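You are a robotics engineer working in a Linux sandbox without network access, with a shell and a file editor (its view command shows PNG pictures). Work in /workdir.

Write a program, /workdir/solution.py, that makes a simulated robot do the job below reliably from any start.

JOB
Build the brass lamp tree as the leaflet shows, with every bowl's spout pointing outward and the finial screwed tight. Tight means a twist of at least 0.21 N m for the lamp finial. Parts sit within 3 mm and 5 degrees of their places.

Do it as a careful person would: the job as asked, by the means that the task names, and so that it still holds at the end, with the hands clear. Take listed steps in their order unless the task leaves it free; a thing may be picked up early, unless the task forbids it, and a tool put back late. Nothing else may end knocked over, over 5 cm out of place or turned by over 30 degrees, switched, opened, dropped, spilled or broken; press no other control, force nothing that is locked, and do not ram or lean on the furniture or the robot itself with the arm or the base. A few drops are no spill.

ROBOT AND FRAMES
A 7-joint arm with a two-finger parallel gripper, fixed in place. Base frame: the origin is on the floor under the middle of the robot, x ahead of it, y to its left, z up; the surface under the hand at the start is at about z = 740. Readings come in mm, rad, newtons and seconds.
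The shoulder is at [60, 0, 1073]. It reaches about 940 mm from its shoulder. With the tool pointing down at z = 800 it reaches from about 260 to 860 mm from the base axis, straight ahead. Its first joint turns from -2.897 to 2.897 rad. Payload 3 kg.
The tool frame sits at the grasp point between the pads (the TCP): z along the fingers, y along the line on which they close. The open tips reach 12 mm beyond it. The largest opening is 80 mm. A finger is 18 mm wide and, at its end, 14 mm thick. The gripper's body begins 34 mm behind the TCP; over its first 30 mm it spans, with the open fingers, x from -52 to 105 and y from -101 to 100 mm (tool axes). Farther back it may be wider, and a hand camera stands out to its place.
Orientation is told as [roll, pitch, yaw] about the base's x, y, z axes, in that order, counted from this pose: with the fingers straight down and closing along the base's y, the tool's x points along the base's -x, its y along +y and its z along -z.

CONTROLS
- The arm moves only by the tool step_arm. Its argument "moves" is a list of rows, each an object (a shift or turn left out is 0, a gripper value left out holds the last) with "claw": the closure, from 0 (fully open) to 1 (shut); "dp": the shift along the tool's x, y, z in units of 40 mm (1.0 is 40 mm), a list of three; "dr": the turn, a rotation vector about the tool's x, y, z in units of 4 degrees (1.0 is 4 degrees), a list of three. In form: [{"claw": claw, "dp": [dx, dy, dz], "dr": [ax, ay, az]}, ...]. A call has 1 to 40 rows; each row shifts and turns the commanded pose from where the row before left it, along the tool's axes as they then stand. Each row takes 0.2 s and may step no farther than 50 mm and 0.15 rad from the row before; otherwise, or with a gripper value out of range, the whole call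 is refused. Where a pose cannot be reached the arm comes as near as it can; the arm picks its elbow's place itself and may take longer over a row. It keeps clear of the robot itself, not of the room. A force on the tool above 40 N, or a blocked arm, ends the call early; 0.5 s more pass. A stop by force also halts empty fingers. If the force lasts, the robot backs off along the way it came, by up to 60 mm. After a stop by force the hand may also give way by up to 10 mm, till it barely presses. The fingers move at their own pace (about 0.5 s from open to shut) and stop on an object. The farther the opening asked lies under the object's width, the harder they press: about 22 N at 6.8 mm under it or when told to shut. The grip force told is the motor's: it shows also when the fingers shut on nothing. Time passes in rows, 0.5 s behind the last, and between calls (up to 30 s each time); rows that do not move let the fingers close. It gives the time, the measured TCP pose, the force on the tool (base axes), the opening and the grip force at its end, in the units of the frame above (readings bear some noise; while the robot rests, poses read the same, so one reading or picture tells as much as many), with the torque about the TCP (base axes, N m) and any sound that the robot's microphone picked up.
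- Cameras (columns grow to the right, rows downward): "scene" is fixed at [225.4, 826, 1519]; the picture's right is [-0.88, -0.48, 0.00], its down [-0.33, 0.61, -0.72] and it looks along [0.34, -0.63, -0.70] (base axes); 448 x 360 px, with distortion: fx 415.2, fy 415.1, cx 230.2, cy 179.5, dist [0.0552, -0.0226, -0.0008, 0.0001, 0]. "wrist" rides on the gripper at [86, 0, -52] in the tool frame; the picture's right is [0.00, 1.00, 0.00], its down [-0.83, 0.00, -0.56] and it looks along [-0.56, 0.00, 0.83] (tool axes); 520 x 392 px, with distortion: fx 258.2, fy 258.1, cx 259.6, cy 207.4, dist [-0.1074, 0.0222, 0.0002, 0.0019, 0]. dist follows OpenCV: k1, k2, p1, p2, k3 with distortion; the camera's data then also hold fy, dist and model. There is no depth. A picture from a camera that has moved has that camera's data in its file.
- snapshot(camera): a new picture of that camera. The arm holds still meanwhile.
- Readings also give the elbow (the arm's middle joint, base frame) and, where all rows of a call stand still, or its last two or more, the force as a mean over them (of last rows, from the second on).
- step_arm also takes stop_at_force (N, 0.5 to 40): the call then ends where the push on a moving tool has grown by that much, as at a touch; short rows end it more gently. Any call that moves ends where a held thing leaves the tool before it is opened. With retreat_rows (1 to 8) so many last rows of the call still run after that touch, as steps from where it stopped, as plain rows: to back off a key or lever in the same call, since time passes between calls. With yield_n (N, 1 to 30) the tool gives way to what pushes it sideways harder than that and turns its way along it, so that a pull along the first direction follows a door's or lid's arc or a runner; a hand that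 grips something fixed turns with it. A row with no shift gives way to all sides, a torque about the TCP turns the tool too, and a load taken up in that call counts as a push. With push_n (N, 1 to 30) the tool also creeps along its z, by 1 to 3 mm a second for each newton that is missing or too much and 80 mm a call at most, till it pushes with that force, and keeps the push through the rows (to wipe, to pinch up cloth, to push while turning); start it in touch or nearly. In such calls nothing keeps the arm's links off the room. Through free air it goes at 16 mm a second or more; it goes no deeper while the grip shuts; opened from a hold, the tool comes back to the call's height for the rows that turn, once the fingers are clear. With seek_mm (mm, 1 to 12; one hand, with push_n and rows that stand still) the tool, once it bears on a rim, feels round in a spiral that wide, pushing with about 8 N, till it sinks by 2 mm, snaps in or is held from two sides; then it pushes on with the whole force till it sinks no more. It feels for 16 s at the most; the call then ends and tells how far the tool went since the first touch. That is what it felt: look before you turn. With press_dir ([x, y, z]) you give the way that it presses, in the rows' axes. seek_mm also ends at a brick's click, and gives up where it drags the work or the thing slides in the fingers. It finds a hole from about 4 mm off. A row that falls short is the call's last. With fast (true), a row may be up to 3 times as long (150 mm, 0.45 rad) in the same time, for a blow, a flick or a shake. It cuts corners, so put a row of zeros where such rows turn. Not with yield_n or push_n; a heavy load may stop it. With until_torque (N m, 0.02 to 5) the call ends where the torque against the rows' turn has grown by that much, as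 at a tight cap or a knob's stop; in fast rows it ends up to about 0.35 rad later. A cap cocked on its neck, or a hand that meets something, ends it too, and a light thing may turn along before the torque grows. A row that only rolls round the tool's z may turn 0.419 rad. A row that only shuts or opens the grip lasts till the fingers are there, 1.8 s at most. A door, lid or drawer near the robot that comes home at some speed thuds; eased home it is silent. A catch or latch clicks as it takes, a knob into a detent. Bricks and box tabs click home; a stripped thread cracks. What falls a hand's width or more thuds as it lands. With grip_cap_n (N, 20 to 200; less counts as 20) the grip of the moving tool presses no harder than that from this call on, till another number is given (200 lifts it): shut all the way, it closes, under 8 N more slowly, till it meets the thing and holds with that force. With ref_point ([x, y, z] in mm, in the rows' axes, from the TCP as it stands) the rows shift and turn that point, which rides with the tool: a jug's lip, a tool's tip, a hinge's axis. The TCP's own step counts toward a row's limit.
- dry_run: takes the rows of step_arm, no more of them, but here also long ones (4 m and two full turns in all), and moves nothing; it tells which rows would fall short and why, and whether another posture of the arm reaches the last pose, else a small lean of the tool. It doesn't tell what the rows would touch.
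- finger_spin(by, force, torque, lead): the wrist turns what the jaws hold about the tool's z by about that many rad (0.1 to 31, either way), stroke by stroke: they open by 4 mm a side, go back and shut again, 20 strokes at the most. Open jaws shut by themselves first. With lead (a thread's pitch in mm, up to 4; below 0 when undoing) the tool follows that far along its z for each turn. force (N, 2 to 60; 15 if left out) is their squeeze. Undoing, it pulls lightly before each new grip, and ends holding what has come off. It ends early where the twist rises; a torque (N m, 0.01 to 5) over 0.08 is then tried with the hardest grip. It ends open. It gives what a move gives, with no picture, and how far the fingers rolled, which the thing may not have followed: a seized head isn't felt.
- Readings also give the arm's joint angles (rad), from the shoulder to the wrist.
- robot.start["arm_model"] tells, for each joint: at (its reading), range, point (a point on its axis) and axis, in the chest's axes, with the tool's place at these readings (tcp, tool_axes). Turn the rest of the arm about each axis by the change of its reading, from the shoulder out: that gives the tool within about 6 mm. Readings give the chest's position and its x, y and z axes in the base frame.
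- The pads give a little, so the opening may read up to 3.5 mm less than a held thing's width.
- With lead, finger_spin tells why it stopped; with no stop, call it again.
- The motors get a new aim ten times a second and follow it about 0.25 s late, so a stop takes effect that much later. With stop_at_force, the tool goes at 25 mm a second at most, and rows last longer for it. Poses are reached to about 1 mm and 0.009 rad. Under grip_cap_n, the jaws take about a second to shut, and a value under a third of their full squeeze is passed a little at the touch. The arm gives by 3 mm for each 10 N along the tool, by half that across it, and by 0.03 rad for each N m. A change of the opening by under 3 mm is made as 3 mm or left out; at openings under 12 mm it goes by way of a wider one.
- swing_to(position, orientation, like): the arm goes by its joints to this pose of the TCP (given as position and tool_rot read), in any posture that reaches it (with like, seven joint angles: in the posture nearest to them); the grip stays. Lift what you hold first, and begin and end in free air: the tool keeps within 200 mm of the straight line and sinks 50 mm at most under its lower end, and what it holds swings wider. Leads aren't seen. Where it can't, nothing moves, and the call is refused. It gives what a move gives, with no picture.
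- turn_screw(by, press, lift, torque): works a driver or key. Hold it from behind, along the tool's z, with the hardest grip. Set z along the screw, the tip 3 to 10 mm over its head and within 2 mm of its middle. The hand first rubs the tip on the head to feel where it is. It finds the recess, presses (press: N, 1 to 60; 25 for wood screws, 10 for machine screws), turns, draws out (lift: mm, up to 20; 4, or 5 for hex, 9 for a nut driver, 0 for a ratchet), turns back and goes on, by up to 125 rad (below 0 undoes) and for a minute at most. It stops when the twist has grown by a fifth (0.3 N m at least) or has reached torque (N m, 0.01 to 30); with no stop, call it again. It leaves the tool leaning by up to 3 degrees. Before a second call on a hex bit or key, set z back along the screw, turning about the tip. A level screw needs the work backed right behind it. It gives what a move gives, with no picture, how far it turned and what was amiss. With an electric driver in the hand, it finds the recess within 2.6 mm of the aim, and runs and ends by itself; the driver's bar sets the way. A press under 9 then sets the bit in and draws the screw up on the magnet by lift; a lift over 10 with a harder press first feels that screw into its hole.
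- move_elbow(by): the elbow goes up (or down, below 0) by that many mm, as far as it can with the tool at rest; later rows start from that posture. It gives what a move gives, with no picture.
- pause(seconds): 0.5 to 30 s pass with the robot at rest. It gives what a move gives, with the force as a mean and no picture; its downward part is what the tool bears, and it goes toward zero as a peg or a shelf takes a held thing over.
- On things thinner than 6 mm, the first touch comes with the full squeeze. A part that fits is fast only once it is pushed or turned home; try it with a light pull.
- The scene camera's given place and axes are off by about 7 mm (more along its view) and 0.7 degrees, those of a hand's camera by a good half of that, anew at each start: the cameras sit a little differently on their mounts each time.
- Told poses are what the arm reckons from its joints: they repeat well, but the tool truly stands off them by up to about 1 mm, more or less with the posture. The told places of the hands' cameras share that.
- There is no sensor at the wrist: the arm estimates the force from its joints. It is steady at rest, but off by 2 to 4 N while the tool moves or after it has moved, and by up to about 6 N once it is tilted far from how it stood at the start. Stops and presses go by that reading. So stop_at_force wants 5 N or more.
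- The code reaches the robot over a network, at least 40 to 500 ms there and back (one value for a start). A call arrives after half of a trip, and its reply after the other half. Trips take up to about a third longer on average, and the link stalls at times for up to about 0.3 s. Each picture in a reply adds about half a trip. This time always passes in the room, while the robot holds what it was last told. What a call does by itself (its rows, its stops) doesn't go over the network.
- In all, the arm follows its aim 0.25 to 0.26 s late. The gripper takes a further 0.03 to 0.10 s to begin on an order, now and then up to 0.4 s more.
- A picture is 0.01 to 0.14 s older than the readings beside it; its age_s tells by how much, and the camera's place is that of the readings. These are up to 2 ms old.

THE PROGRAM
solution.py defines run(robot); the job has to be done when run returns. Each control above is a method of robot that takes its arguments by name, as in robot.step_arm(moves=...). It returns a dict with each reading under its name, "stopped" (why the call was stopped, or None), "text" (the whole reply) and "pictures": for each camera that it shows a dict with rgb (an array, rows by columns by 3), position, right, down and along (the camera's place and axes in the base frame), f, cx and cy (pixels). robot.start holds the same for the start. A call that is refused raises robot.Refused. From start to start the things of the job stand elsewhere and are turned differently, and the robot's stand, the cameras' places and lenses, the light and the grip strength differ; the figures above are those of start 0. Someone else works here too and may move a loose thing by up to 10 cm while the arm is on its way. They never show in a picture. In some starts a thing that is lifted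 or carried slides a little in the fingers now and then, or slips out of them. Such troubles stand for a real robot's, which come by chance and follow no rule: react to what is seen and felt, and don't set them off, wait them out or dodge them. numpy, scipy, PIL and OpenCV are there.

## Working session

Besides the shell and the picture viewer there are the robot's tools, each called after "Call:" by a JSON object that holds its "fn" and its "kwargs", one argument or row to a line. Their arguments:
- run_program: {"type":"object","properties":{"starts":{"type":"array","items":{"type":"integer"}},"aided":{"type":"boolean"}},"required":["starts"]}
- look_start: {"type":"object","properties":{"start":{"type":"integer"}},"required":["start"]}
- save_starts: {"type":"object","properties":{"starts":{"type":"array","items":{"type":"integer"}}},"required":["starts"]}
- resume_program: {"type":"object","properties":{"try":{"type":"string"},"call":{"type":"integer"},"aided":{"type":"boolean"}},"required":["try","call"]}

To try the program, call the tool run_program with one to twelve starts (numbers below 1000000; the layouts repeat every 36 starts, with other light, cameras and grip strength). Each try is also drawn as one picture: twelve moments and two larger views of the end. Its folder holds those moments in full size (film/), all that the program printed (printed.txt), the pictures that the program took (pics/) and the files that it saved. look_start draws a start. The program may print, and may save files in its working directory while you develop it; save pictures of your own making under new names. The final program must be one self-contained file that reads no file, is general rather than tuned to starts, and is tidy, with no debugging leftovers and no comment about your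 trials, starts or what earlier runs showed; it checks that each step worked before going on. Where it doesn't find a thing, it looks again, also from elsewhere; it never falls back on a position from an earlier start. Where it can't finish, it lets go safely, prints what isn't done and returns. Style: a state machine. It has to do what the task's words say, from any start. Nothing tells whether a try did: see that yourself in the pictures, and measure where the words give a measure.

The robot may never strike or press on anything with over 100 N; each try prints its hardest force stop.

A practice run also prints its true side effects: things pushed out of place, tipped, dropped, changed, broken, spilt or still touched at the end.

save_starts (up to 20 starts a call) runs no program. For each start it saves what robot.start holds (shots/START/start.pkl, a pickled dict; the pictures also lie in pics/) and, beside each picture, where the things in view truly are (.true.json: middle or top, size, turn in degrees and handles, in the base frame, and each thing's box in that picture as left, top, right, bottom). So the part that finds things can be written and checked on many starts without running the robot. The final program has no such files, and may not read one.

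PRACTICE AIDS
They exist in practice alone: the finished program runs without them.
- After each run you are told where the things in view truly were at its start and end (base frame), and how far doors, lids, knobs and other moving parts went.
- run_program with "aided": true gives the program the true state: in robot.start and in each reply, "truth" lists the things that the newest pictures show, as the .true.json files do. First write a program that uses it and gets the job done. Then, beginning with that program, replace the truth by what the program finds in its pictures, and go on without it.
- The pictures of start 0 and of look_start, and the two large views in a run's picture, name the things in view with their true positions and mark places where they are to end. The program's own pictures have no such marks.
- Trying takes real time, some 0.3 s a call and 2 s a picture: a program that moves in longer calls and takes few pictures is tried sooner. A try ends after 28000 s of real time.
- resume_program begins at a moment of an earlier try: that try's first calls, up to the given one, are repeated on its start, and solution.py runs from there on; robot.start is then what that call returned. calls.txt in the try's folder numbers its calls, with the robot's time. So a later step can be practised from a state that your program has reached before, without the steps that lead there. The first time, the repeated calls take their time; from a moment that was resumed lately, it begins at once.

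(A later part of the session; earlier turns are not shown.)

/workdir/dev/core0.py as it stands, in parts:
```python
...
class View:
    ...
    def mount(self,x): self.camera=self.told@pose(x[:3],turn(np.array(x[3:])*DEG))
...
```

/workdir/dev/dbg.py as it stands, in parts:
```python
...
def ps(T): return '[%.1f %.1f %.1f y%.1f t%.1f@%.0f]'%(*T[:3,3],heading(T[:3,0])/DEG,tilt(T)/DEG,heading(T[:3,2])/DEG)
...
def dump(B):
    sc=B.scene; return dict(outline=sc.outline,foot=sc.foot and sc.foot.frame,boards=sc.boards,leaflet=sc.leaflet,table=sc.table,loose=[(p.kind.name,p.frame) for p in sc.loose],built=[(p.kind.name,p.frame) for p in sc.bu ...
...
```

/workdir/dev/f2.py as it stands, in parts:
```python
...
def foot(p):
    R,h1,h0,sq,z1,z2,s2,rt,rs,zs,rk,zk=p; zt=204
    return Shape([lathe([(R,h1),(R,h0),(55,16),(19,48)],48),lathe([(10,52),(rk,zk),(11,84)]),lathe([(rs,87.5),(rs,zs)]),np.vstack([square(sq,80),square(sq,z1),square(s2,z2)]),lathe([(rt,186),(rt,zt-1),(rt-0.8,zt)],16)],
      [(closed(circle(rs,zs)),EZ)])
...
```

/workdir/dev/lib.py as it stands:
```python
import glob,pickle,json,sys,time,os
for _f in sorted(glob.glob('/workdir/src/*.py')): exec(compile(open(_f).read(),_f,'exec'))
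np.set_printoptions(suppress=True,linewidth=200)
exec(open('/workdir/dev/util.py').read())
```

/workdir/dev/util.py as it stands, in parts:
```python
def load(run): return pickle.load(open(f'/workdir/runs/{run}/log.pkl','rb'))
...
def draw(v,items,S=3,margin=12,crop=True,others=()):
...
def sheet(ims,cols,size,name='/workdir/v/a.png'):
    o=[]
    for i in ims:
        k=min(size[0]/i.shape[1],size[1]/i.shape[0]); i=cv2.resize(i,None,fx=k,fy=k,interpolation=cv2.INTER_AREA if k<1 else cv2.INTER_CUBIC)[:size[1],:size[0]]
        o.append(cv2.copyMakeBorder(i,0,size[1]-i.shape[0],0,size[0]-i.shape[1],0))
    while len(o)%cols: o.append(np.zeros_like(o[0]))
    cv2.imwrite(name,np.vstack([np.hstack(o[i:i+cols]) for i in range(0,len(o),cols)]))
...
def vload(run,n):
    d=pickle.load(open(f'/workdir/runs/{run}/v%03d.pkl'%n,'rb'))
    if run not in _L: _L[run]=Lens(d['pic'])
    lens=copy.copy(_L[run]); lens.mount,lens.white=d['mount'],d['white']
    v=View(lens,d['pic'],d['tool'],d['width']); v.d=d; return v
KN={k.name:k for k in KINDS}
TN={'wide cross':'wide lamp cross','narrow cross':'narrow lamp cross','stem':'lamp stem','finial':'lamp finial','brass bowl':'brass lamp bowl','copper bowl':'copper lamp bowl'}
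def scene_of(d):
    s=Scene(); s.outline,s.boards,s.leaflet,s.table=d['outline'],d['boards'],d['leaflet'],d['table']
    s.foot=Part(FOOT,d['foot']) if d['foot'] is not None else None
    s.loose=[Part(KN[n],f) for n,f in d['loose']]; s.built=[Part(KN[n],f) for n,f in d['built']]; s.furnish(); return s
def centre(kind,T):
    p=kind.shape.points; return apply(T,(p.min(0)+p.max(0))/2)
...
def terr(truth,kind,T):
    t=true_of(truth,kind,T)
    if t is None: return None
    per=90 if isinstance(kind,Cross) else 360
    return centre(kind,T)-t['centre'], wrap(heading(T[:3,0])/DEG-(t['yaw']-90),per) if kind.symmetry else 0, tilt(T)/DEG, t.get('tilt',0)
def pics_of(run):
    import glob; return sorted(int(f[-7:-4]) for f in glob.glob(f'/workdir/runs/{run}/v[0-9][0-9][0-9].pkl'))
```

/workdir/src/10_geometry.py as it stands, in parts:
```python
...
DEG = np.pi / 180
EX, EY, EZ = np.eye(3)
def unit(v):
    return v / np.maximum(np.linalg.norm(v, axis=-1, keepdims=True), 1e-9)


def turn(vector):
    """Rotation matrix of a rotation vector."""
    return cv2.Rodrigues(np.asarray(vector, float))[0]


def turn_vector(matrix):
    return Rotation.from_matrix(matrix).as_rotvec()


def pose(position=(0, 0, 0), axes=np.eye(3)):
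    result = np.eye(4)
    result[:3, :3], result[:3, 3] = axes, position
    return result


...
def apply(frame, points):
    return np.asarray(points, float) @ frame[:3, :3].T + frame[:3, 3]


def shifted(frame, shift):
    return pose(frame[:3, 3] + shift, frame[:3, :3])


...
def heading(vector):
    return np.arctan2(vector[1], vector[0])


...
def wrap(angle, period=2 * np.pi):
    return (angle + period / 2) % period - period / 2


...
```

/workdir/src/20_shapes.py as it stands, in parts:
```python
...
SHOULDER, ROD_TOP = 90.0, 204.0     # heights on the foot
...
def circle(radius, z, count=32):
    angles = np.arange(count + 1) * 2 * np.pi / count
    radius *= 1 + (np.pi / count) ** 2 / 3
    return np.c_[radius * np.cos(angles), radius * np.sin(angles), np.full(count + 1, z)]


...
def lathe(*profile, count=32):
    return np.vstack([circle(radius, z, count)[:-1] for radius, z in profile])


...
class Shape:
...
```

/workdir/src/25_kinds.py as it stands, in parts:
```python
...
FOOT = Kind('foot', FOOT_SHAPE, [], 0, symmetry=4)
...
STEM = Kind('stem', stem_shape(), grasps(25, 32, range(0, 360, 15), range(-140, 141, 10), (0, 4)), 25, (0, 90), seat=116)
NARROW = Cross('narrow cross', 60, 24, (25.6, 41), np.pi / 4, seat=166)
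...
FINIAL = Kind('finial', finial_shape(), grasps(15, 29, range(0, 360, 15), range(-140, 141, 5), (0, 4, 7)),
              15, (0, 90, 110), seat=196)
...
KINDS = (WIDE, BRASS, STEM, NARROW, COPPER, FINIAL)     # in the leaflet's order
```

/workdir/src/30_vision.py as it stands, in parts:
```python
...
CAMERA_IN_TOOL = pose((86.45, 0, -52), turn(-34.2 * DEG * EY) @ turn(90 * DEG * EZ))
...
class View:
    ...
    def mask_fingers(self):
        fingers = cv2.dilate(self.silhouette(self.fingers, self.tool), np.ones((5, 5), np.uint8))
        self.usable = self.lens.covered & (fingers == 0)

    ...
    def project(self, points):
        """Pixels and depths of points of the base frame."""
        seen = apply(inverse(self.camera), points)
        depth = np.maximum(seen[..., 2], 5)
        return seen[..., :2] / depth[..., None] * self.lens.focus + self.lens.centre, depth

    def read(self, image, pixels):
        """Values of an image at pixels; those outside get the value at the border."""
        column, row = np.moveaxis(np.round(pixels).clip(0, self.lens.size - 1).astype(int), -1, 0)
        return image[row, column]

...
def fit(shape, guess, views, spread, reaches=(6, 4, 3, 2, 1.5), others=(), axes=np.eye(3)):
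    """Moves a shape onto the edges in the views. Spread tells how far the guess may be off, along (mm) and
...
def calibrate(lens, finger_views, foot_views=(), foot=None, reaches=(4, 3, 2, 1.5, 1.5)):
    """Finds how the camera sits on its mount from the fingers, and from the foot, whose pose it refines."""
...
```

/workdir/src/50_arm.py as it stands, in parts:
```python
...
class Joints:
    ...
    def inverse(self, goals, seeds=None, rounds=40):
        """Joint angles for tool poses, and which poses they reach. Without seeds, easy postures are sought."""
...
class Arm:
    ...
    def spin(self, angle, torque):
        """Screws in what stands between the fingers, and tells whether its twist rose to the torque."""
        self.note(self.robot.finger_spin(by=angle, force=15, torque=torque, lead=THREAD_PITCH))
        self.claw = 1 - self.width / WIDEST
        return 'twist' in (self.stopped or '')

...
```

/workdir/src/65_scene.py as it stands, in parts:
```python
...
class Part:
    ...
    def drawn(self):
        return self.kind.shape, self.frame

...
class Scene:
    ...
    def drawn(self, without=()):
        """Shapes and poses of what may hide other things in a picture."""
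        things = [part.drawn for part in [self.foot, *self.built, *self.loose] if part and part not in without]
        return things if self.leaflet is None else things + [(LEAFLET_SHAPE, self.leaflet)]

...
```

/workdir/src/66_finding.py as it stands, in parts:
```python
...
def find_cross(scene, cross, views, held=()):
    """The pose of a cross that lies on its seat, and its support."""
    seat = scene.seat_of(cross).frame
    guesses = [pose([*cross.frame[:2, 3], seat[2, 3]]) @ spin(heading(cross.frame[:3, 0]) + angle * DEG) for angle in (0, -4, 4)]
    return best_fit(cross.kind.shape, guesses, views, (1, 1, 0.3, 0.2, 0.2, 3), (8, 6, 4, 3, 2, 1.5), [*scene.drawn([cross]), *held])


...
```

```bash
cd /workdir && grep -h END runs/025_start*/log.txt; W=130 dev/lg 025 0 330 900
```

```text
END clock 2759.7 real 3866 pics 315 calls 1380
END clock 2850.0 real 3964 pics 359 calls 1463
END clock 2191.0 real 3116 pics 267 calls 1181
 settle v48 finial d[-0.2 0. -0.1] r[-0.1 0.1 0.3] s0.44
 feel v49 d[ 0.6 1.2 -0.3] r[ 0.2 -0.1 -0.3] s0.54
 344 c156 pick v48-49 cpu1 w 28.3 F22
 350 c170 carry v cpu0 [467.1 138.8 754.6 y60.0 t90.0@60] L4/0 slide 0 cost 1.6
 feel v50 d[ 0.2 0.3 -0.4] r[ 0.1 -0. -0.3] s0.58
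 350 c173 aim v50-50 cpu1 [467.1 138.8 754.6 y60.0 t90.0@60]
 360 c174 lower v cpu0 short -0.4 F [0.8, 0.2, 0.0]
 363 c179 release v cpu0 
 settle v51 finial d[1.6 0.4 0.2] r[-0.3 0.2 0.2] s0.16
 363 c181 check_table v51-51 cpu0 
 380 c182 examine v52-54 cpu2 finial [470.8 135.0 754.1 y59.5 t89.2@60] s0.46
 380 c193 examine v cpu0 -
 380 c193 choose v cpu4 wide cross [756.8 347.4 756.5 y2.3 t0.0@-51] cost 2.7 L49/0 w28 own 0.0 to lamp
 settle v55 wide cross d[ 0.7 -0.4 -0.3] r[ 0. 0. -0.2] s0.56
 feel v56 d[0.2 0.2 0.2] r[0.2 0.4 0. ] s0.55
 408 c193 pick v55-56 cpu3 w 27.6 F22
 413 c207 carry v cpu0 [730.8 120.9 830.0 y-4.1 t0.0@0] L50/0 slide 6 cost 0.0
 feel v57 d[-0. -0.2 -0.2] r[-0.3 0. -0.2] s0.54
 base v57 foot d[ 0.1 -0.5 0. ] r[0. 0. 0.] s0.49
 416 c209 aim v57-57 cpu2 [730.9 120.3 830.0 y-4.1 t0.0@-77]
 432 c211 lower v cpu0 short 5.9 F [0.8, 1.0, -1.0]
 436 c216 release v cpu0 
 lamp v58 wide cross True [ 0.4 -1.4 0.3] t0.2 y-0.2 s0.61
 436 c218 check_lamp v58-58 cpu0 
 436 c219 choose v cpu0 
 447 c219 inspect v59-60 cpu1 
 447 c225 choose v cpu2 brass bowl [469.6 467.9 739.7 y73.9 t0.0@-119] cost 0.1 L0/0 w42 own 0.0 to lamp
 settle v61 brass bowl d[ 0.6 -0.5 -0.2] r[-0. 0. -0.2] s0.49
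 feel v62 d[-0.6 -1. -0.1] r[-0.4 0.2 0.8] s0.50
 475 c225 pick v61-62 cpu2 w 39.9 F22
 485 c239 carry v cpu0 [724.3 32.7 831.9 y-94.2 t0.0@84] L0/0 slide 0 cost 0.0
 feel v63 d[-0.1 0.2 -0.2] r[0.7 0.4 0.3] s0.48
 base v63 wide cross d[1.1 0.6 0.4] r[ 0.2 0.2 -0.1] s0.51
 487 c242 aim v63-63 cpu1 [725.2 33.4 832.1 y-94.3 t0.3@-29]
 497 c244 lower v cpu0 short 1.0 F [0.5, 2.7, 0.8]
 501 c249 release v cpu0 
 base v64 wide cross d[-0.1 1.3 0.1] r[-0.1 -0.2 -0. ] s0.39
 lamp v64 brass bowl True [-0.5 -2.2 -0.1] t0.8 y-0.6 x-0.2 s0.51
 501 c251 check_lamp v64-64 cpu1 
 501 c252 choose v cpu2 brass bowl [514.8 280.0 741.0 y175.4 t0.0@173] cost 0.1 L0/0 w42 own 0.0 to lamp
 settle v65 brass bowl d[-0.1 0.5 -0.2] r[ 0. -0. -0.3] s0.47
 feel v66 d[ 0.6 -0.1 -1.4] r[-0.4 0.5 -0.1] s0.53
 527 c252 pick v65-66 cpu2 w 39.9 F22
 538 c266 carry v cpu0 [819.5 115.7 832.3 y-4.3 t0.0@-50] L0/0 slide 0 cost 0.0
 feel v67 d[-0.2 0.2 0.2] r[ 0.6 0.7 -0.2] s0.43
 base v67 wide cross d[-0.4 -1. -0.2] r[ 0. 0. -0.4] s0.37
 539 c269 aim v67-67 cpu1 [819.1 114.1 832.0 y-4.8 t0.1@-44]
 551 c271 lower v cpu0 short 0.2 F [-1.9, 1.0, -0.2]
 555 c277 release v cpu0 
 base v68 wide cross d[ 0.4 0.3 -0.1] r[-0.1 -0.1 2. ] s0.39
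 lamp v68 brass bowl True [-0.1 -2.3 -0.2] t0.1 y-2.7 x1.9 s0.49
 lamp v70 brass bowl True [ 1.2 -0.6 -1.1] t0.6 y-1.5 x0.5 s0.48
 567 c279 check_lamp v68-70 cpu5 
 567 c286 choose v cpu1 brass bowl [614.2 306.6 745.9 y-158.0 t0.0@48] cost 0.7 L0/0 w42 own 0.3 to lamp
 settle v71 brass bowl d[ 0. -0.7 -0.5] r[ 0. 0. -1.4] s0.47
 feel v72 d[ 0.7 0.5 -0.3] r[-0.4 0.7 -1.3] s0.61
 591 c286 pick v71-72 cpu2 w 40.2 F22
 596 c299 carry v cpu0 [642.4 127.6 832.7 y176.4 t0.3@-76] L0/0 slide 0 cost 0.0
 feel v73 d[ 0.2 0. -0.3] r[ 0.1 -0.3 0.4] s0.57
 base v73 wide cross d[ 1.4 -1.5 -0.2] r[ 0.1 -0.1 0.3] s0.53
 598 c302 aim v73-73 cpu1 [643.8 125.6 832.5 y176.7 t0.3@-91]
 605 c304 lower v cpu0 short 0.1 F [1.0, 0.2, 0.4]
 609 c307 release v cpu0 
 lamp v74 brass bowl True [-1.5 0.5 -0.8] t1.5 y-0.4 x0.1 s0.56
 609 c309 check_lamp v74-74 cpu0 
 609 c310 choose v cpu1 brass bowl [522.2 383.8 741.1 y177.9 t0.0@-163] cost 0.1 L0/0 w42 own 0.0 to lamp
 settle v75 brass bowl d[ 0.1 0.2 -0.1] r[ 0. 0. -0.9] s0.44
 feel v76 d[ 0.6 -0.5 -1.2] r[-0.9 1.1 0.3] s0.48
 631 c310 pick v75-76 cpu2 w 39.9 F22
 638 c323 carry v cpu0 [738.5 208.3 832.7 y85.9 t0.2@-102] L-1/0 slide 0 cost 0.0
 feel v77 d[-0.3 -0.1 0.2] r[-0.6 0. -1. ] s0.43
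 base v77 wide cross d[-1.4 -0. -0.4] r[-0.2 0.1 -0.2] s0.56
 640 c326 aim v77-77 cpu1 [737.4 208.2 832.0 y85.7 t0.0@-89]
 650 c328 lower v cpu0 short -0.0 F [1.6, 1.2, 0.5]
 654 c333 release v cpu0 
 lamp v78 brass bowl True [-1.3 0.6 -0.1] t0.2 y1.3 x-1.7 s0.53
 654 c335 check_lamp v78-78 cpu0 
 654 c336 choose v cpu0 
 lamp v80 brass bowl True [-0.6 -0.3 -0.3] t0.3 y-0.4 x-1.3 s0.50
 lamp v80 brass bowl True [-0.9 -0.1 -0.3] t0.5 y-3.3 x-1.3 s0.47
 lamp v82 brass bowl True [ 1.1 -0.3 -0.8] t0.4 y-0.8 x-1.5 s0.52
 lamp v82 brass bowl True [-0.3 0.3 -0.3] t0.4 y-0.2 x-1.3 s0.58
 lamp v82 brass bowl True [-0. 0.2 -0.3] t0.1 y0.6 x-1.3 s0.51
 684 c336 inspect v79-82 cpu16 brass bowl [722.3 33.3 832.1 y-95.8 t0.3@152] cost 0.1 L0/0 w42 own 0.0 to lamp
 settle v83 brass bowl d[ 0.4 -0.3 -0.1] r[0.1 0.3 0.3] s0.51
 712 c350 pick v83-83 cpu1 w 39.9 F22
 feel v84 d[ 0.1 0.6 -0.1] r[ 0.8 0. -0.3] s0.44
 717 c362 adjust v84-84 cpu1 
 721 c365 release v cpu0 
 lamp v85 brass bowl True [ 0.1 -2. -0.3] t0.4 y1.0 x-0.6 s0.48
 721 c367 check_lamp v85-85 cpu1 
 721 c368 choose v cpu0 
 lamp v87 brass bowl True [-0.5 0.5 -1. ] t0.7 y0.3 x-0.8 s0.46
 lamp v87 brass bowl True [ 0.1 0.1 -0.3] t0.2 y-0.5 x-0.8 s0.58
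 lamp v87 brass bowl True [ 0.2 0.8 -0.6] t0.2 y1.6 x-0.8 s0.54
 lamp v87 brass bowl True [ 0.6 -0.4 -0.4] t0.3 y1.7 x-0.8 s0.56
 734 c368 inspect v86-87 cpu5 
 734 c376 choose v cpu1 stem [846.9 -4.2 739.8 y-3.2 t0.0@-88] cost 3.6 L40/0 w32 own 0.3 to lamp
 settle v88 stem d[0.5 0.4 0. ] r[-0. -0. -0.2] s0.50
 feel v89 d[-0.1 -0.3 0.6] r[ 0.1 0. -0.1] s0.63
 757 c376 pick v88-89 cpu1 w 31.1 F22
 refused swing_to it found no way there; nothing moved
 770 c387 carry v cpu1 [729.7 118.2 856.0 y-169.1 t0.0@0] L39/0 slide 0 cost 0.0
 feel v90 d[-0. -0.2 0.5] r[-0.3 0.2 -0.1] s0.61
 base v90 foot d[0.3 3.7 0. ] r[0. 0. 0.] s0.80
 772 c393 aim v90-90 cpu1 [730.0 121.8 856.0 y-169.1 t0.0@-77]
 787 c395 lower v cpu0 short 0.2 F [1.6, -0.4, 2.9]
 790 c400 release v cpu0 
 lamp v91 stem True [ 0.8 -0.9 0. ] t0.2 y-0.0 s0.37
 790 c402 check_lamp v91-91 cpu1 
 790 c403 choose v cpu1 narrow cross [831.2 -263.3 756.8 y26.4 t0.0@-8] cost 0.9 L-11/0 w28 own 0.0 to lamp
 settle v92 narrow cross d[ 0.8 -0.3 -1.2] r[ 0. -0. -0.] s0.55
 feel v93 d[-0. 0.8 0.4] r[ 0.3 -0.2 0.1] s0.62
 815 c403 pick v92-93 cpu2 w 27.6 F22
 821 c417 carry v cpu0 [730.0 121.8 906.0 y40.9 t0.0@0] L-11/0 slide 0 cost 0.0
 feel v94 d[ 0.1 0. -0.2] r[0.2 0.3 0.2] s0.63
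 base v94 foot d[ 0.8 0. -0.2] r[0. 0. 0.] s0.56
 823 c419 aim v94-94 cpu2 [730.8 121.8 905.9 y40.9 t0.0@-90]
 835 c421 lower v cpu0 short 1.3 F [3.5, -2.8, 3.5]
 839 c426 release v cpu0 
 lamp v95 narrow cross True [ 1.3 -1.4 -0. ] t0.2 y-0.5 s0.61
 839 c428 check_lamp v95-95 cpu0 
 839 c429 choose v cpu6 copper bowl [556.2 -209.2 742.8 y-101.3 t49.7@-122] cost 9.5 L4/0 w32 own 3.6 to table
 settle v96 copper bowl d[-0.6 -0.7 0. ] r[ 0.3 0.2 -0.6] s0.37
 feel v97 d[-0.6 -0.3 -0.7] r[ 0.3 -0.3 -0.2] s0.15
 867 c429 pick !! Trouble('the copper bowl has turned in the fingers')
 STOP step_arm c447 stopped in row 19: touch [1.2, 1.5, 1.1]
 888 c443 recover v cpu0 
 STOP step_arm c1378 stopped in row 25: touch [1.0, 1.2, 1.9]
END clock 2759.7 real 3866 pics 315 calls 1380
```

```bash
cd /workdir/dev && cat > k2.py <<'EOF'
from lib import *
np.set_printoptions(precision=2)
def truth_frames(d):
    out=[]
    for t in d['truth'] or []:
        for k in KINDS+(FOOT,):
            if TN.get(k.name,'lamp tree foot')==t['name'] and t.get('tilt',0)<2:
                F=spin((t['yaw']-90)*DEG); out.append((k,shifted(F,np.array(t['centre'])-centre(k,F))))
    return out
for run in sys.argv[1:]:
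    ns=pics_of(run); V={n:vload(run,n) for n in ns if n<140}
    last=max(n for n in V if V[n].d['state']=='sight_foot'); feet=[V[n] for n in range(last-7,last+1)]
    m0=V[last+1].d['mount']; foot0=V[last+1].d['scene']['foot']
    lens=V[1].lens
    for v in V.values(): v.lens=lens
    fing=[V[3],V[2],V[1]]
    def ev(name):
        E=[]
        for n,v in V.items():
            if n<=last or v.d['held'] or v.d['state']=='survey': continue
            v.mask_fingers(); tf=truth_frames(v.d)
            for k,F in tf:
                px,dep=v.project(centre(k,F))
                if k is FOOT or dep>260 or np.abs(px-lens.centre).max()>170 or (k is STEM and F[2,3]>800): continue
                T,s=fit(k.shape,F,[v],(2,2,.05,.05,.05,3),(5,4,3,2,1.5),[(a.shape,b) for a,b in tf if b is not F])
                if s>0.4: E.append([*(T-F)[:2,3],wrap(heading(T[:3,0])-heading(F[:3,0]))/DEG if isinstance(k,Cross) else np.nan,s])
        E=np.array(E); print(run,'%-6s'%name,'mount',lens.mount[:3,3],turn_vector(lens.mount[:3,:3])/DEG,'n',len(E),'mean',np.nanmean(E,0),'sd',np.nanstd(E,0)[:3])
    lens.mount=m0; ev('now')
    f=calibrate(lens,fing,feet,foot0); ev('8views'); print('   foot',ps(f))
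    f=calibrate(lens,fing[:1],feet*3,foot0); ev('foot+'); print('   foot',ps(f))
EOF
(python k2.py 025_start0 & python k2.py 025_start13 025_start5; wait) 2>&1
```

```text
025_start0 now    mount [ 2.4   1.59 -6.06] [-0.13 -0.07 -0.24] n 194 mean [-0.6  -0.33 -0.6   0.53] sd [1.1  1.33 0.37]
025_start0 8views mount [ 2.99  1.68 -6.26] [-0.09 -0.29 -0.08] n 194 mean [-0.59 -0.38 -0.77  0.53] sd [1.18 1.38 0.34]
   foot [730.7 120.9 740.4 yaw 0.4 tilt 0.0@0]
025_start0 foot+  mount [ 3.76  0.95 -7.21] [-0.35 -0.45 -0.16] n 176 mean [-0.49 -0.32 -0.66  0.52] sd [1.22 1.62 0.35]
   foot [730.7 121.0 740.5 yaw -3.3 tilt 0.0@0]
025_start13 now    mount [-1.38  1.11 -1.47] [-0.49 -0.05 -0.45] n 125 mean [0.09 0.41 0.07 0.55] sd [1.18 0.98 0.37]
025_start13 8views mount [-1.57  1.07 -1.5 ] [-0.51  0.04 -0.52] n 126 mean [0.06 0.44 0.15 0.55] sd [1.25 0.99 0.38]
   foot [608.1 63.2 739.7 yaw 23.0 tilt 0.0@0]
025_start13 foot+  mount [-1.6   1.01 -1.65] [-0.55  0.06 -0.54] n 126 mean [0.06 0.46 0.24 0.55] sd [1.33 0.96 0.3 ]
   foot [608.1 63.2 739.8 yaw 22.8 tilt 0.0@0]
025_start5 now    mount [ 2.15 -3.26  3.95] [-0.26 -0.14  0.19] n 96 mean [ 0.41 -0.19  0.09  0.6 ] sd [1.21 0.95 0.42]
025_start5 8views mount [ 2.29 -3.35  4.03] [-0.33 -0.22  0.21] n 95 mean [ 0.48 -0.25  0.06  0.6 ] sd [1.18 0.96 0.44]
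   foot [631.8 -346.9 740.1 yaw 41.9 tilt 0.0@0]
025_start5 foot+  mount [ 2.27 -3.37  3.96] [-0.34 -0.22  0.22] n 95 mean [ 0.49 -0.26  0.04  0.6 ] sd [1.21 0.97 0.43]
   foot [631.8 -346.9 740.1 yaw 41.9 tilt 0.0@0]
```

```bash
cd /workdir/dev && cat > k3.py <<'EOF'
from lib import *
np.set_printoptions(precision=2)
exec(open('k2.py').read().split('for run in')[0].split('precision=2)')[1])
for run in sys.argv[1:]:
    ns=pics_of(run); V={n:vload(run,n) for n in ns if n<200}
    last=min(n for n in V if V[n].d['state']=='examine')
    m0=V[max(V)].d['mount']; lens=V[1].lens; lens.mount=m0
    R=[]
    for n,v in V.items():
        v.lens=lens
        if n<last or v.d['held'] or v.d['state']=='survey': continue
        v.mask_fingers(); tf=truth_frames(v.d)
        for k,F in tf:
            px,dep=v.project(centre(k,F))
            if k is FOOT or dep>300 or np.abs(px-lens.centre).max()>200 or (k is STEM and F[2,3]>800): continue
            T,s=fit(k.shape,F,[v],(2,2,.05,.05,.05,3),(5,4,3,2,1.5),[(a.shape,b) for a,b in tf if b is not F])
            if s>0.4: R.append((n,k.name,v.tool,centre(k,F),centre(k,T)))
    pickle.dump((m0,R),open('/tmp/k3_%s.pkl'%run,'wb'))
EOF
cat > k4.py <<'EOF'
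from lib import *
from scipy.optimize import least_squares
np.set_printoptions(precision=2)
for run in sys.argv[1:]:
    m0,R=pickle.load(open('/tmp/k3_%s.pkl'%run,'rb')); names=sorted({r[1] for r in R})
    def res(p,tool_frame=False):
        m=m0@pose(p[:3],turn(p[3:6]*DEG)); E=[]
        for n,k,tool,ct,cf in R:
            ray=apply(inverse(tool@CAMERA_IN_TOOL@m0),cf); ray[:2]*=1+p[9]/100; C=tool@CAMERA_IN_TOOL@m; d=C[:3,:3]@ray; o=C[:3,3]+p[6:9]
            e=(o+d*(ct[2]-o[2])/d[2]-ct)[:2]
            if tool_frame: a=unit(-d*[1,1,0])[:2]; e=[e@a,e@[-a[1],a[0]]]
            E.append(e)
        return np.array(E)
    z=np.zeros(10); E=res(z,True); print(run,'toward-camera/side mean',E.mean(0),'sd',E.std(0))
    for nm in names: s=np.array([r[1]==nm for r in R]); print('   ',nm,s.sum(),E[s].mean(0),E[s].std(0))
    for name,w in (('offset',[1e3]*6+[.1]*3+[1e3]),('mount',[.1]*3+[.5]*3+[.1,.1,.5,1e3]),('+f',[.1]*3+[.5]*3+[.1,.1,.5,.3])):
        r=least_squares(lambda p:np.r_[res(p).ravel(),p*w],z,loss='soft_l1'); print('  ',name,r.x,'sd',res(r.x,True).std(0))
EOF
(python k3.py 025_start0 & python k3.py 025_start13 025_start5; wait); python k4.py 025_start0 025_start13 025_start5
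```

```text
025_start0 toward-camera/side mean [-0.43  0.38] sd [1.42 0.98]
    brass bowl 139 [-0.62  0.43] [1.46 0.84]
    copper bowl 63 [-0.89  0.21] [1.26 0.76]
    narrow cross 21 [0.08 0.1 ] [0.7  1.07]
    stem 17 [1.08 1.12] [1.45 1.2 ]
    wide cross 43 [0.02 0.31] [1.19 1.35]
   offset [-0.    0.   -0.   -0.   -0.   -0.    0.9   0.36 -0.53  0.  ] sd [1.43 0.75]
   mount [ 0.1  -0.4  -0.01 -0.1  -0.06 -0.34  0.85  0.38 -0.56 -0.  ] sd [1.36 0.7 ]
   +f [ 0.1  -0.41 -0.05 -0.1  -0.06 -0.34  0.85  0.38 -0.55 -0.03] sd [1.35 0.7 ]
025_start13 toward-camera/side mean [-1.01  0.08] sd [1.02 0.38]
    brass bowl 131 [-1.1   0.11] [1.16 0.4 ]
    copper bowl 59 [-1.14  0.06] [0.85 0.32]
    narrow cross 12 [-0.31  0.  ] [0.31 0.2 ]
    wide cross 32 [-0.65  0.01] [0.61 0.41]
   offset [ 0.    0.    0.    0.    0.   -0.   -0.02 -0.12 -1.4  -0.  ] sd [0.67 0.38]
   mount [ 0.19 -0.19  0.46 -0.01 -0.03 -0.09 -0.03 -0.14 -1.01 -0.  ] sd [0.65 0.36]
   +f [ 0.19 -0.21  0.11 -0.01 -0.04 -0.09 -0.04 -0.15 -0.99 -0.19] sd [0.65 0.36]
025_start5 toward-camera/side mean [-1.11 -0.03] sd [1.17 0.45]
    brass bowl 98 [-1.15 -0.02] [1.35 0.49]
    copper bowl 74 [-1.41 -0.07] [1.05 0.41]
    narrow cross 17 [-0.35  0.14] [0.45 0.44]
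    stem 5 [-0.84 -0.1 ] [0.67 0.29]
    wide cross 30 [-0.7  -0.04] [0.8  0.37]
   offset [ 0.    0.    0.   -0.   -0.    0.   -0.23  0.16 -1.44  0.  ] sd [0.79 0.41]
   mount [ 0.36 -0.88  0.53 -0.21 -0.08  0.06 -0.27  0.15 -1.13  0.  ] sd [0.74 0.4 ]
   +f [ 0.35 -0.77  1.04 -0.18 -0.08  0.07 -0.27  0.15 -1.2   0.29] sd [0.75 0.39]
```

```bash
cd /workdir/dev && cat > k5.py <<'EOF'
from lib import *
np.set_printoptions(precision=2)
for run in sys.argv[1:]:
    rows=collections.defaultdict(list)
    for n in pics_of(run):
        d=pickle.load(open(f'/workdir/runs/{run}/v%03d.pkl'%n,'rb'))
        if d['state'] not in('aim','check_lamp','adjust','inspect'): continue
        sc=scene_of(d['scene']); cs=[p for p in sc.built if isinstance(p.kind,Cross)]
        if not cs or len(sc.built)>=11 and d['state']=='aim': continue
        c=cs[-1]; v=vload(run,n); held=[(KN[d['held'][0]].shape,v.tool@d['held'][1])] if d['held'] and d['state']=='aim' else []
        if d['state']=='aim' and 'bowl' not in d['held'][0]: continue
        T,s=find_cross(sc,c,[v],held); e=terr(d['truth'],c.kind,T)
        if e: rows[d['state']].append('%d:%.1f/%.2f'%(n,e[1],s))
    for k,r in rows.items(): print(run[4:],k,' '.join(r[:14]))
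EOF
(python k5.py 025_start0 & python k5.py 025_start13 025_start5; wait); cd ..; W=130 dev/lg 025 13 505 520
```

```text
start0 check_lamp 58:-0.4/0.62 64:-0.3/0.39 68:0.8/0.39 69:-0.2/0.42 70:-0.6/0.56 74:-0.1/0.50 78:-0.8/0.49 85:-0.8/0.49 91:-1.2/0.53 95:-0.6/0.60 116:-0.9/0.40 120:-0.6/0.55 124:-0.2/0.45 128:-0.5/0.55
start0 inspect 59:-0.2/0.65 60:-0.1/0.61 79:-0.3/0.62 80:-0.7/0.58 81:-0.6/0.51 82:-0.2/0.43 86:-1.1/0.58 87:-0.4/0.57 111:-0.6/0.61 112:-0.5/0.54 129:-0.0/0.45 130:0.1/0.56 131:1.0/0.37 132:0.1/0.57
start0 aim 63:-0.3/0.51 67:-0.8/0.37 73:-0.3/0.52 77:-0.3/0.55 115:-0.5/0.54 119:-0.1/0.49 123:-0.2/0.49 127:-0.8/0.56
start0 adjust 84:-0.6/0.47 134:-0.5/0.00
start13 check_lamp 47:0.0/0.58 53:-1.2/0.40 54:0.1/0.58 55:0.1/0.54 59:-2.5/0.36 60:0.2/0.49 61:1.2/0.37 64:0.1/0.32 89:0.3/0.47 90:-0.5/0.55 91:-1.2/0.45 95:0.9/0.57 157:0.2/0.41 161:0.2/0.53
start13 inspect 48:-0.1/0.67 49:-0.1/0.55 84:-0.5/0.56 85:-0.7/0.52 96:0.3/0.63 97:0.3/0.55 110:0.4/0.65 111:0.3/0.53 124:0.4/0.70 125:0.3/0.50 138:0.4/0.69 139:0.4/0.51 152:0.4/0.71 153:0.3/0.48
start13 aim 52:-0.3/0.52 58:-0.2/0.38 67:-0.3/0.32 88:-0.5/0.52 94:-0.3/0.48 164:0.1/0.50 173:1.2/0.42 177:-0.2/0.40 181:0.1/0.52
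start13 adjust 63:0.8/0.14 169:0.1/0.44
start5 check_lamp 74:0.4/0.68 80:0.2/0.68 84:0.5/0.63 88:0.3/0.70 92:-1.2/0.50 98:-0.3/0.69 102:0.6/0.68 106:0.0/0.58 110:-0.3/0.66 114:0.3/0.48 118:0.5/0.50
start5 inspect 75:0.5/0.69 76:0.5/0.66 93:0.0/0.63 94:-0.3/0.69 119:0.3/0.63 120:-0.0/0.68 137:0.5/0.66 138:-0.0/0.68 155:0.5/0.66 156:0.3/0.69 173:0.3/0.65 174:0.1/0.70 191:0.4/0.63 192:0.1/0.68
start5 aim 79:0.5/0.73 83:0.6/0.63 87:0.4/0.65 91:0.3/0.71 105:0.6/0.60 109:-0.5/0.68 113:-0.5/0.51 117:0.7/0.53
 settle v65 brass bowl d[ 0.8 -0.1 0. ] r[-0. -0. 0.1] s0.49
 feel v66 d[ 0.3 -0.2 0.3] r[-0.6 -0.1 -0. ] s0.58
 507 c242 pick v65-66 cpu2 w 40.2 F34
 518 c256 carry v cpu1 [640.3 -20.0 831.8 y-67.1 t0.1@-61] L0/0 slide 0 cost 0.0
 feel v67 d[ 0. -0. 0.2] r[ 0.5 1.1 -0.6] s0.46
 base v67 wide cross d[ 2.1 0.7 -0.1] r[-0.1 -0.1 -0.2] s0.32
 519 c259 aim !! Trouble('the wide cross is not where it was')
 STOP step_arm c1461 stopped in row 25: touch [-0.4, 0.5, 2.1]
END clock 2850.0 real 3964 pics 359 calls 1463
```

```bash
cd /workdir/dev && cat > k6.py <<'EOF'
from lib import *
ims=[]
for a in sys.argv[1:]:
    run,n=a.split(':'); n=int(n); v=vload(run,n); d=v.d; sc=scene_of(d['scene']); c=[p for p in sc.built if isinstance(p.kind,Cross)][-1]
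    held=[(KN[d['held'][0]].shape,v.tool@d['held'][1])] if d['held'] and d['state']=='aim' else []
    T,s=find_cross(sc,c,[v],held); ims.append(draw(v,[(c.kind.shape,T)],2,crop=False,others=sc.drawn([c])+held))
sheet(ims,2,(750,560))
EOF
python k6.py 025_start13:67 025_start13:63 025_start13:59 025_start0:68
```

```text
(no output)
```

View /workdir/v/a.png

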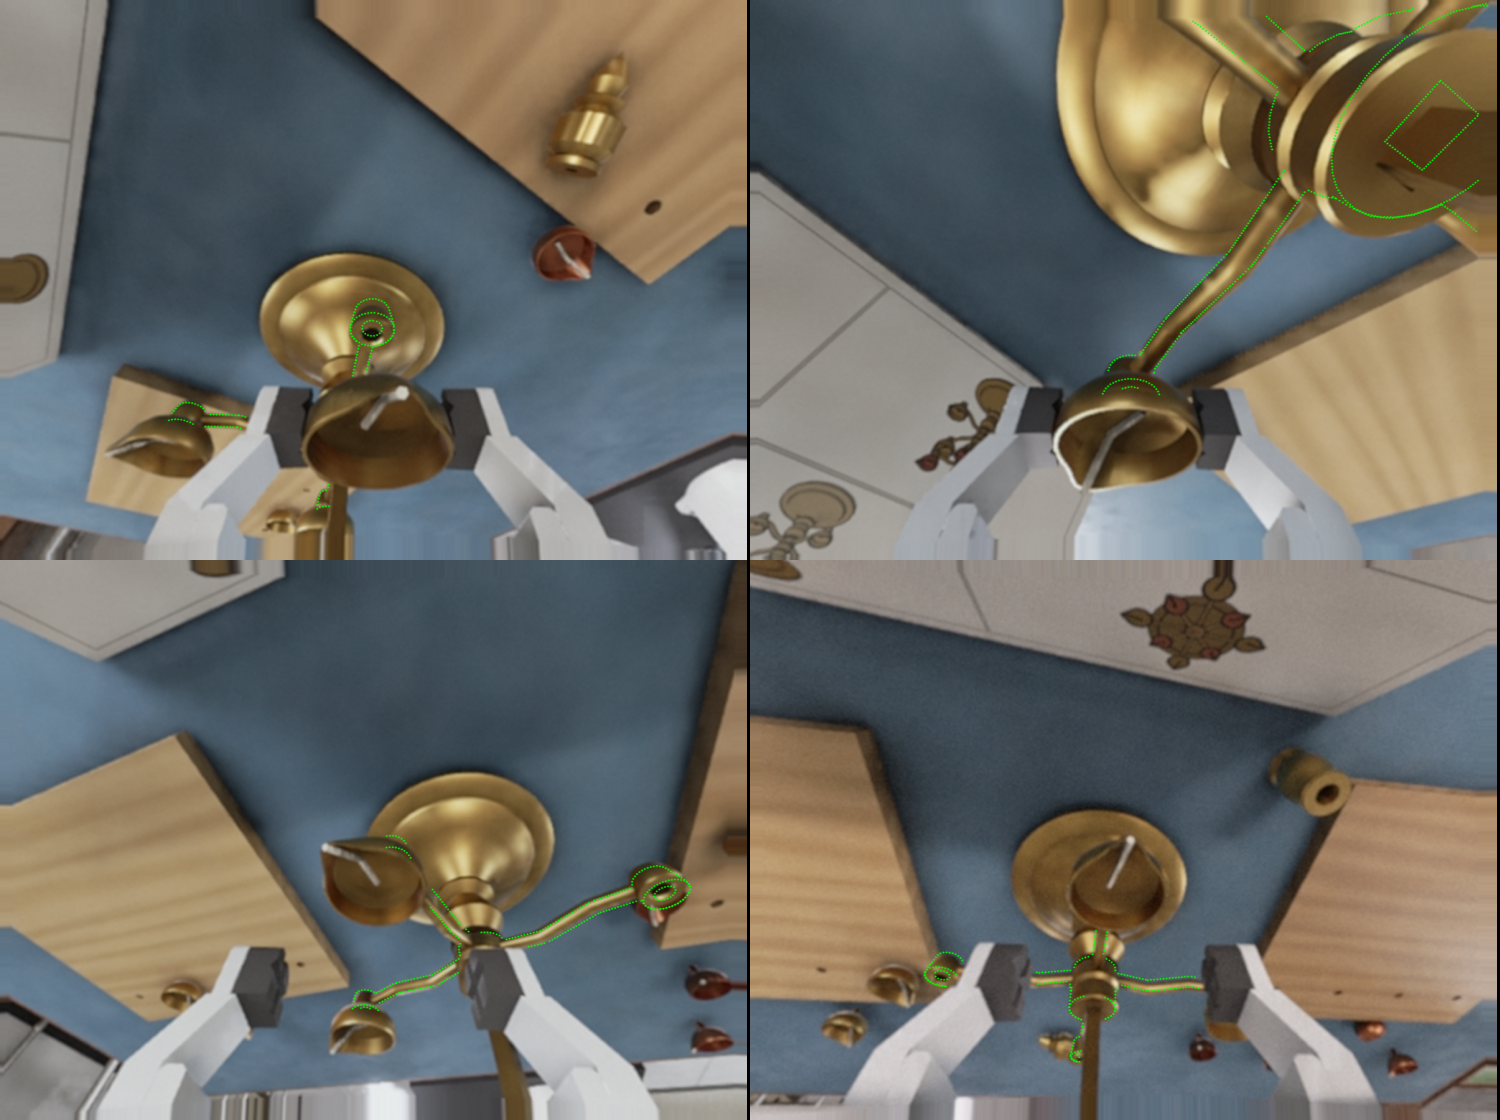

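```bash
cd /workdir/dev && cat > k7.py <<'EOF'
from lib import *
np.set_printoptions(precision=1)
thread=lathe((2.8,190),(2.8,ROD_TOP-1),(2,ROD_TOP),count=12)
A=Shape([thread],[(circle(2,ROD_TOP,12),EZ)])
Cc=Shape([thread,lathe((13.1,180),(13.1,190),count=24)],[(circle(13,190),EZ),(circle(2,ROD_TOP,12),EZ),(np.array([[0,0,190],[0,0,190.01]]),EZ)])
ims=[]
for run in sys.argv[1:]:
    k=0
    for n in pics_of(run):
        d=pickle.load(open(f'/workdir/runs/{run}/v%03d.pkl'%n,'rb'))
        if d['state']!='aim' or d['held'][0]!='finial': continue
        sc=scene_of(d['scene'])
        if len(sc.built)<11: continue
        k+=1
        if k>3: break
        v=vload(run,n); held=[(FINIAL.shape,v.tool@d['held'][1])]; c=[p for p in sc.built if p.kind is NARROW][0]
        t=[x for x in d['truth'] if x['name']=='narrow lamp cross'][0]['centre']; F=sc.foot.frame
        a,sa=fit(A,F,[v],(1,1,.3,.02,.02,.02),(5,4,3,2,1.5),held); b,sb=find_cross(sc,c,[v],held)
        hub=Shape([],[(circle(13,190),None)]); cc,s3=fit(hub,F,[v],(1,1,.3,.02,.02,.02),(5,4,3,2,1.5),held)
        e=terr(d['truth'],FINIAL,held[0][1])
        print(run[4:],n,'thread',(a[:3,3]-t)[:2],'%.2f'%sa,'cross',(b[:3,3]-t)[:2],'%.2f'%sb,'hub',(cc[:3,3]-t)[:2],'%.2f'%s3,'held',e and e[0])
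        if k==1: ims.append(draw(v,[(A,a),(hub,cc),held[0]],4,40))
sheet(ims,3,(500,500))
EOF
python k7.py 025_start0 025_start13 025_start5
```

```text
start0 140 thread [-0.9  2.1] 0.38 cross [-0.6  0.5] 0.39 hub [-2.8  1.3] 0.24 held [ 0.  -0.5  1.1]
start0 172 thread [-0.8  1.6] 0.51 cross [-0.3 -0. ] 0.38 hub [-2.2  1.2] 0.23 held [-0.3 -0.5  1.5]
start0 190 thread [-0.8  1.6] 0.50 cross [-0.4  0. ] 0.38 hub [-2.7  1.2] 0.24 held [-0.5 -0.5  1.1]
start13 187 thread [0.2 0.2] 0.58 cross [ 0.6 -0.4] 0.33 hub [ 0. -0.] 0.61 held [-0.2  0.8  0.7]
start13 208 thread [-0.  0.] 0.55 cross [ 0.4 -0.4] 0.36 hub [0.1 0.2] 0.60 held [0.5 0.1 0.8]
start13 229 thread [ 0.1 -0.1] 0.54 cross [ 0.5 -0.5] 0.37 hub [ 0.  -0.1] 0.58 held [ 0.6  0.4 -0.3]
start5 123 thread [-0.3  0.2] 0.60 cross [-0.6  0.2] 0.41 hub [ 0.  -0.1] 0.92 held [ 0.1 -0.7  1. ]
start5 141 thread [0.1 0.3] 0.65 cross [-0.8 -0.4] 0.38 hub [0.2 0.1] 0.74 held [-0.2 -0.5  1. ]
start5 159 thread [-0.1  0.7] 0.75 cross [-0.7 -0. ] 0.37 hub [0.1 0.4] 0.71 held [2.4 2.1 1.3]
```

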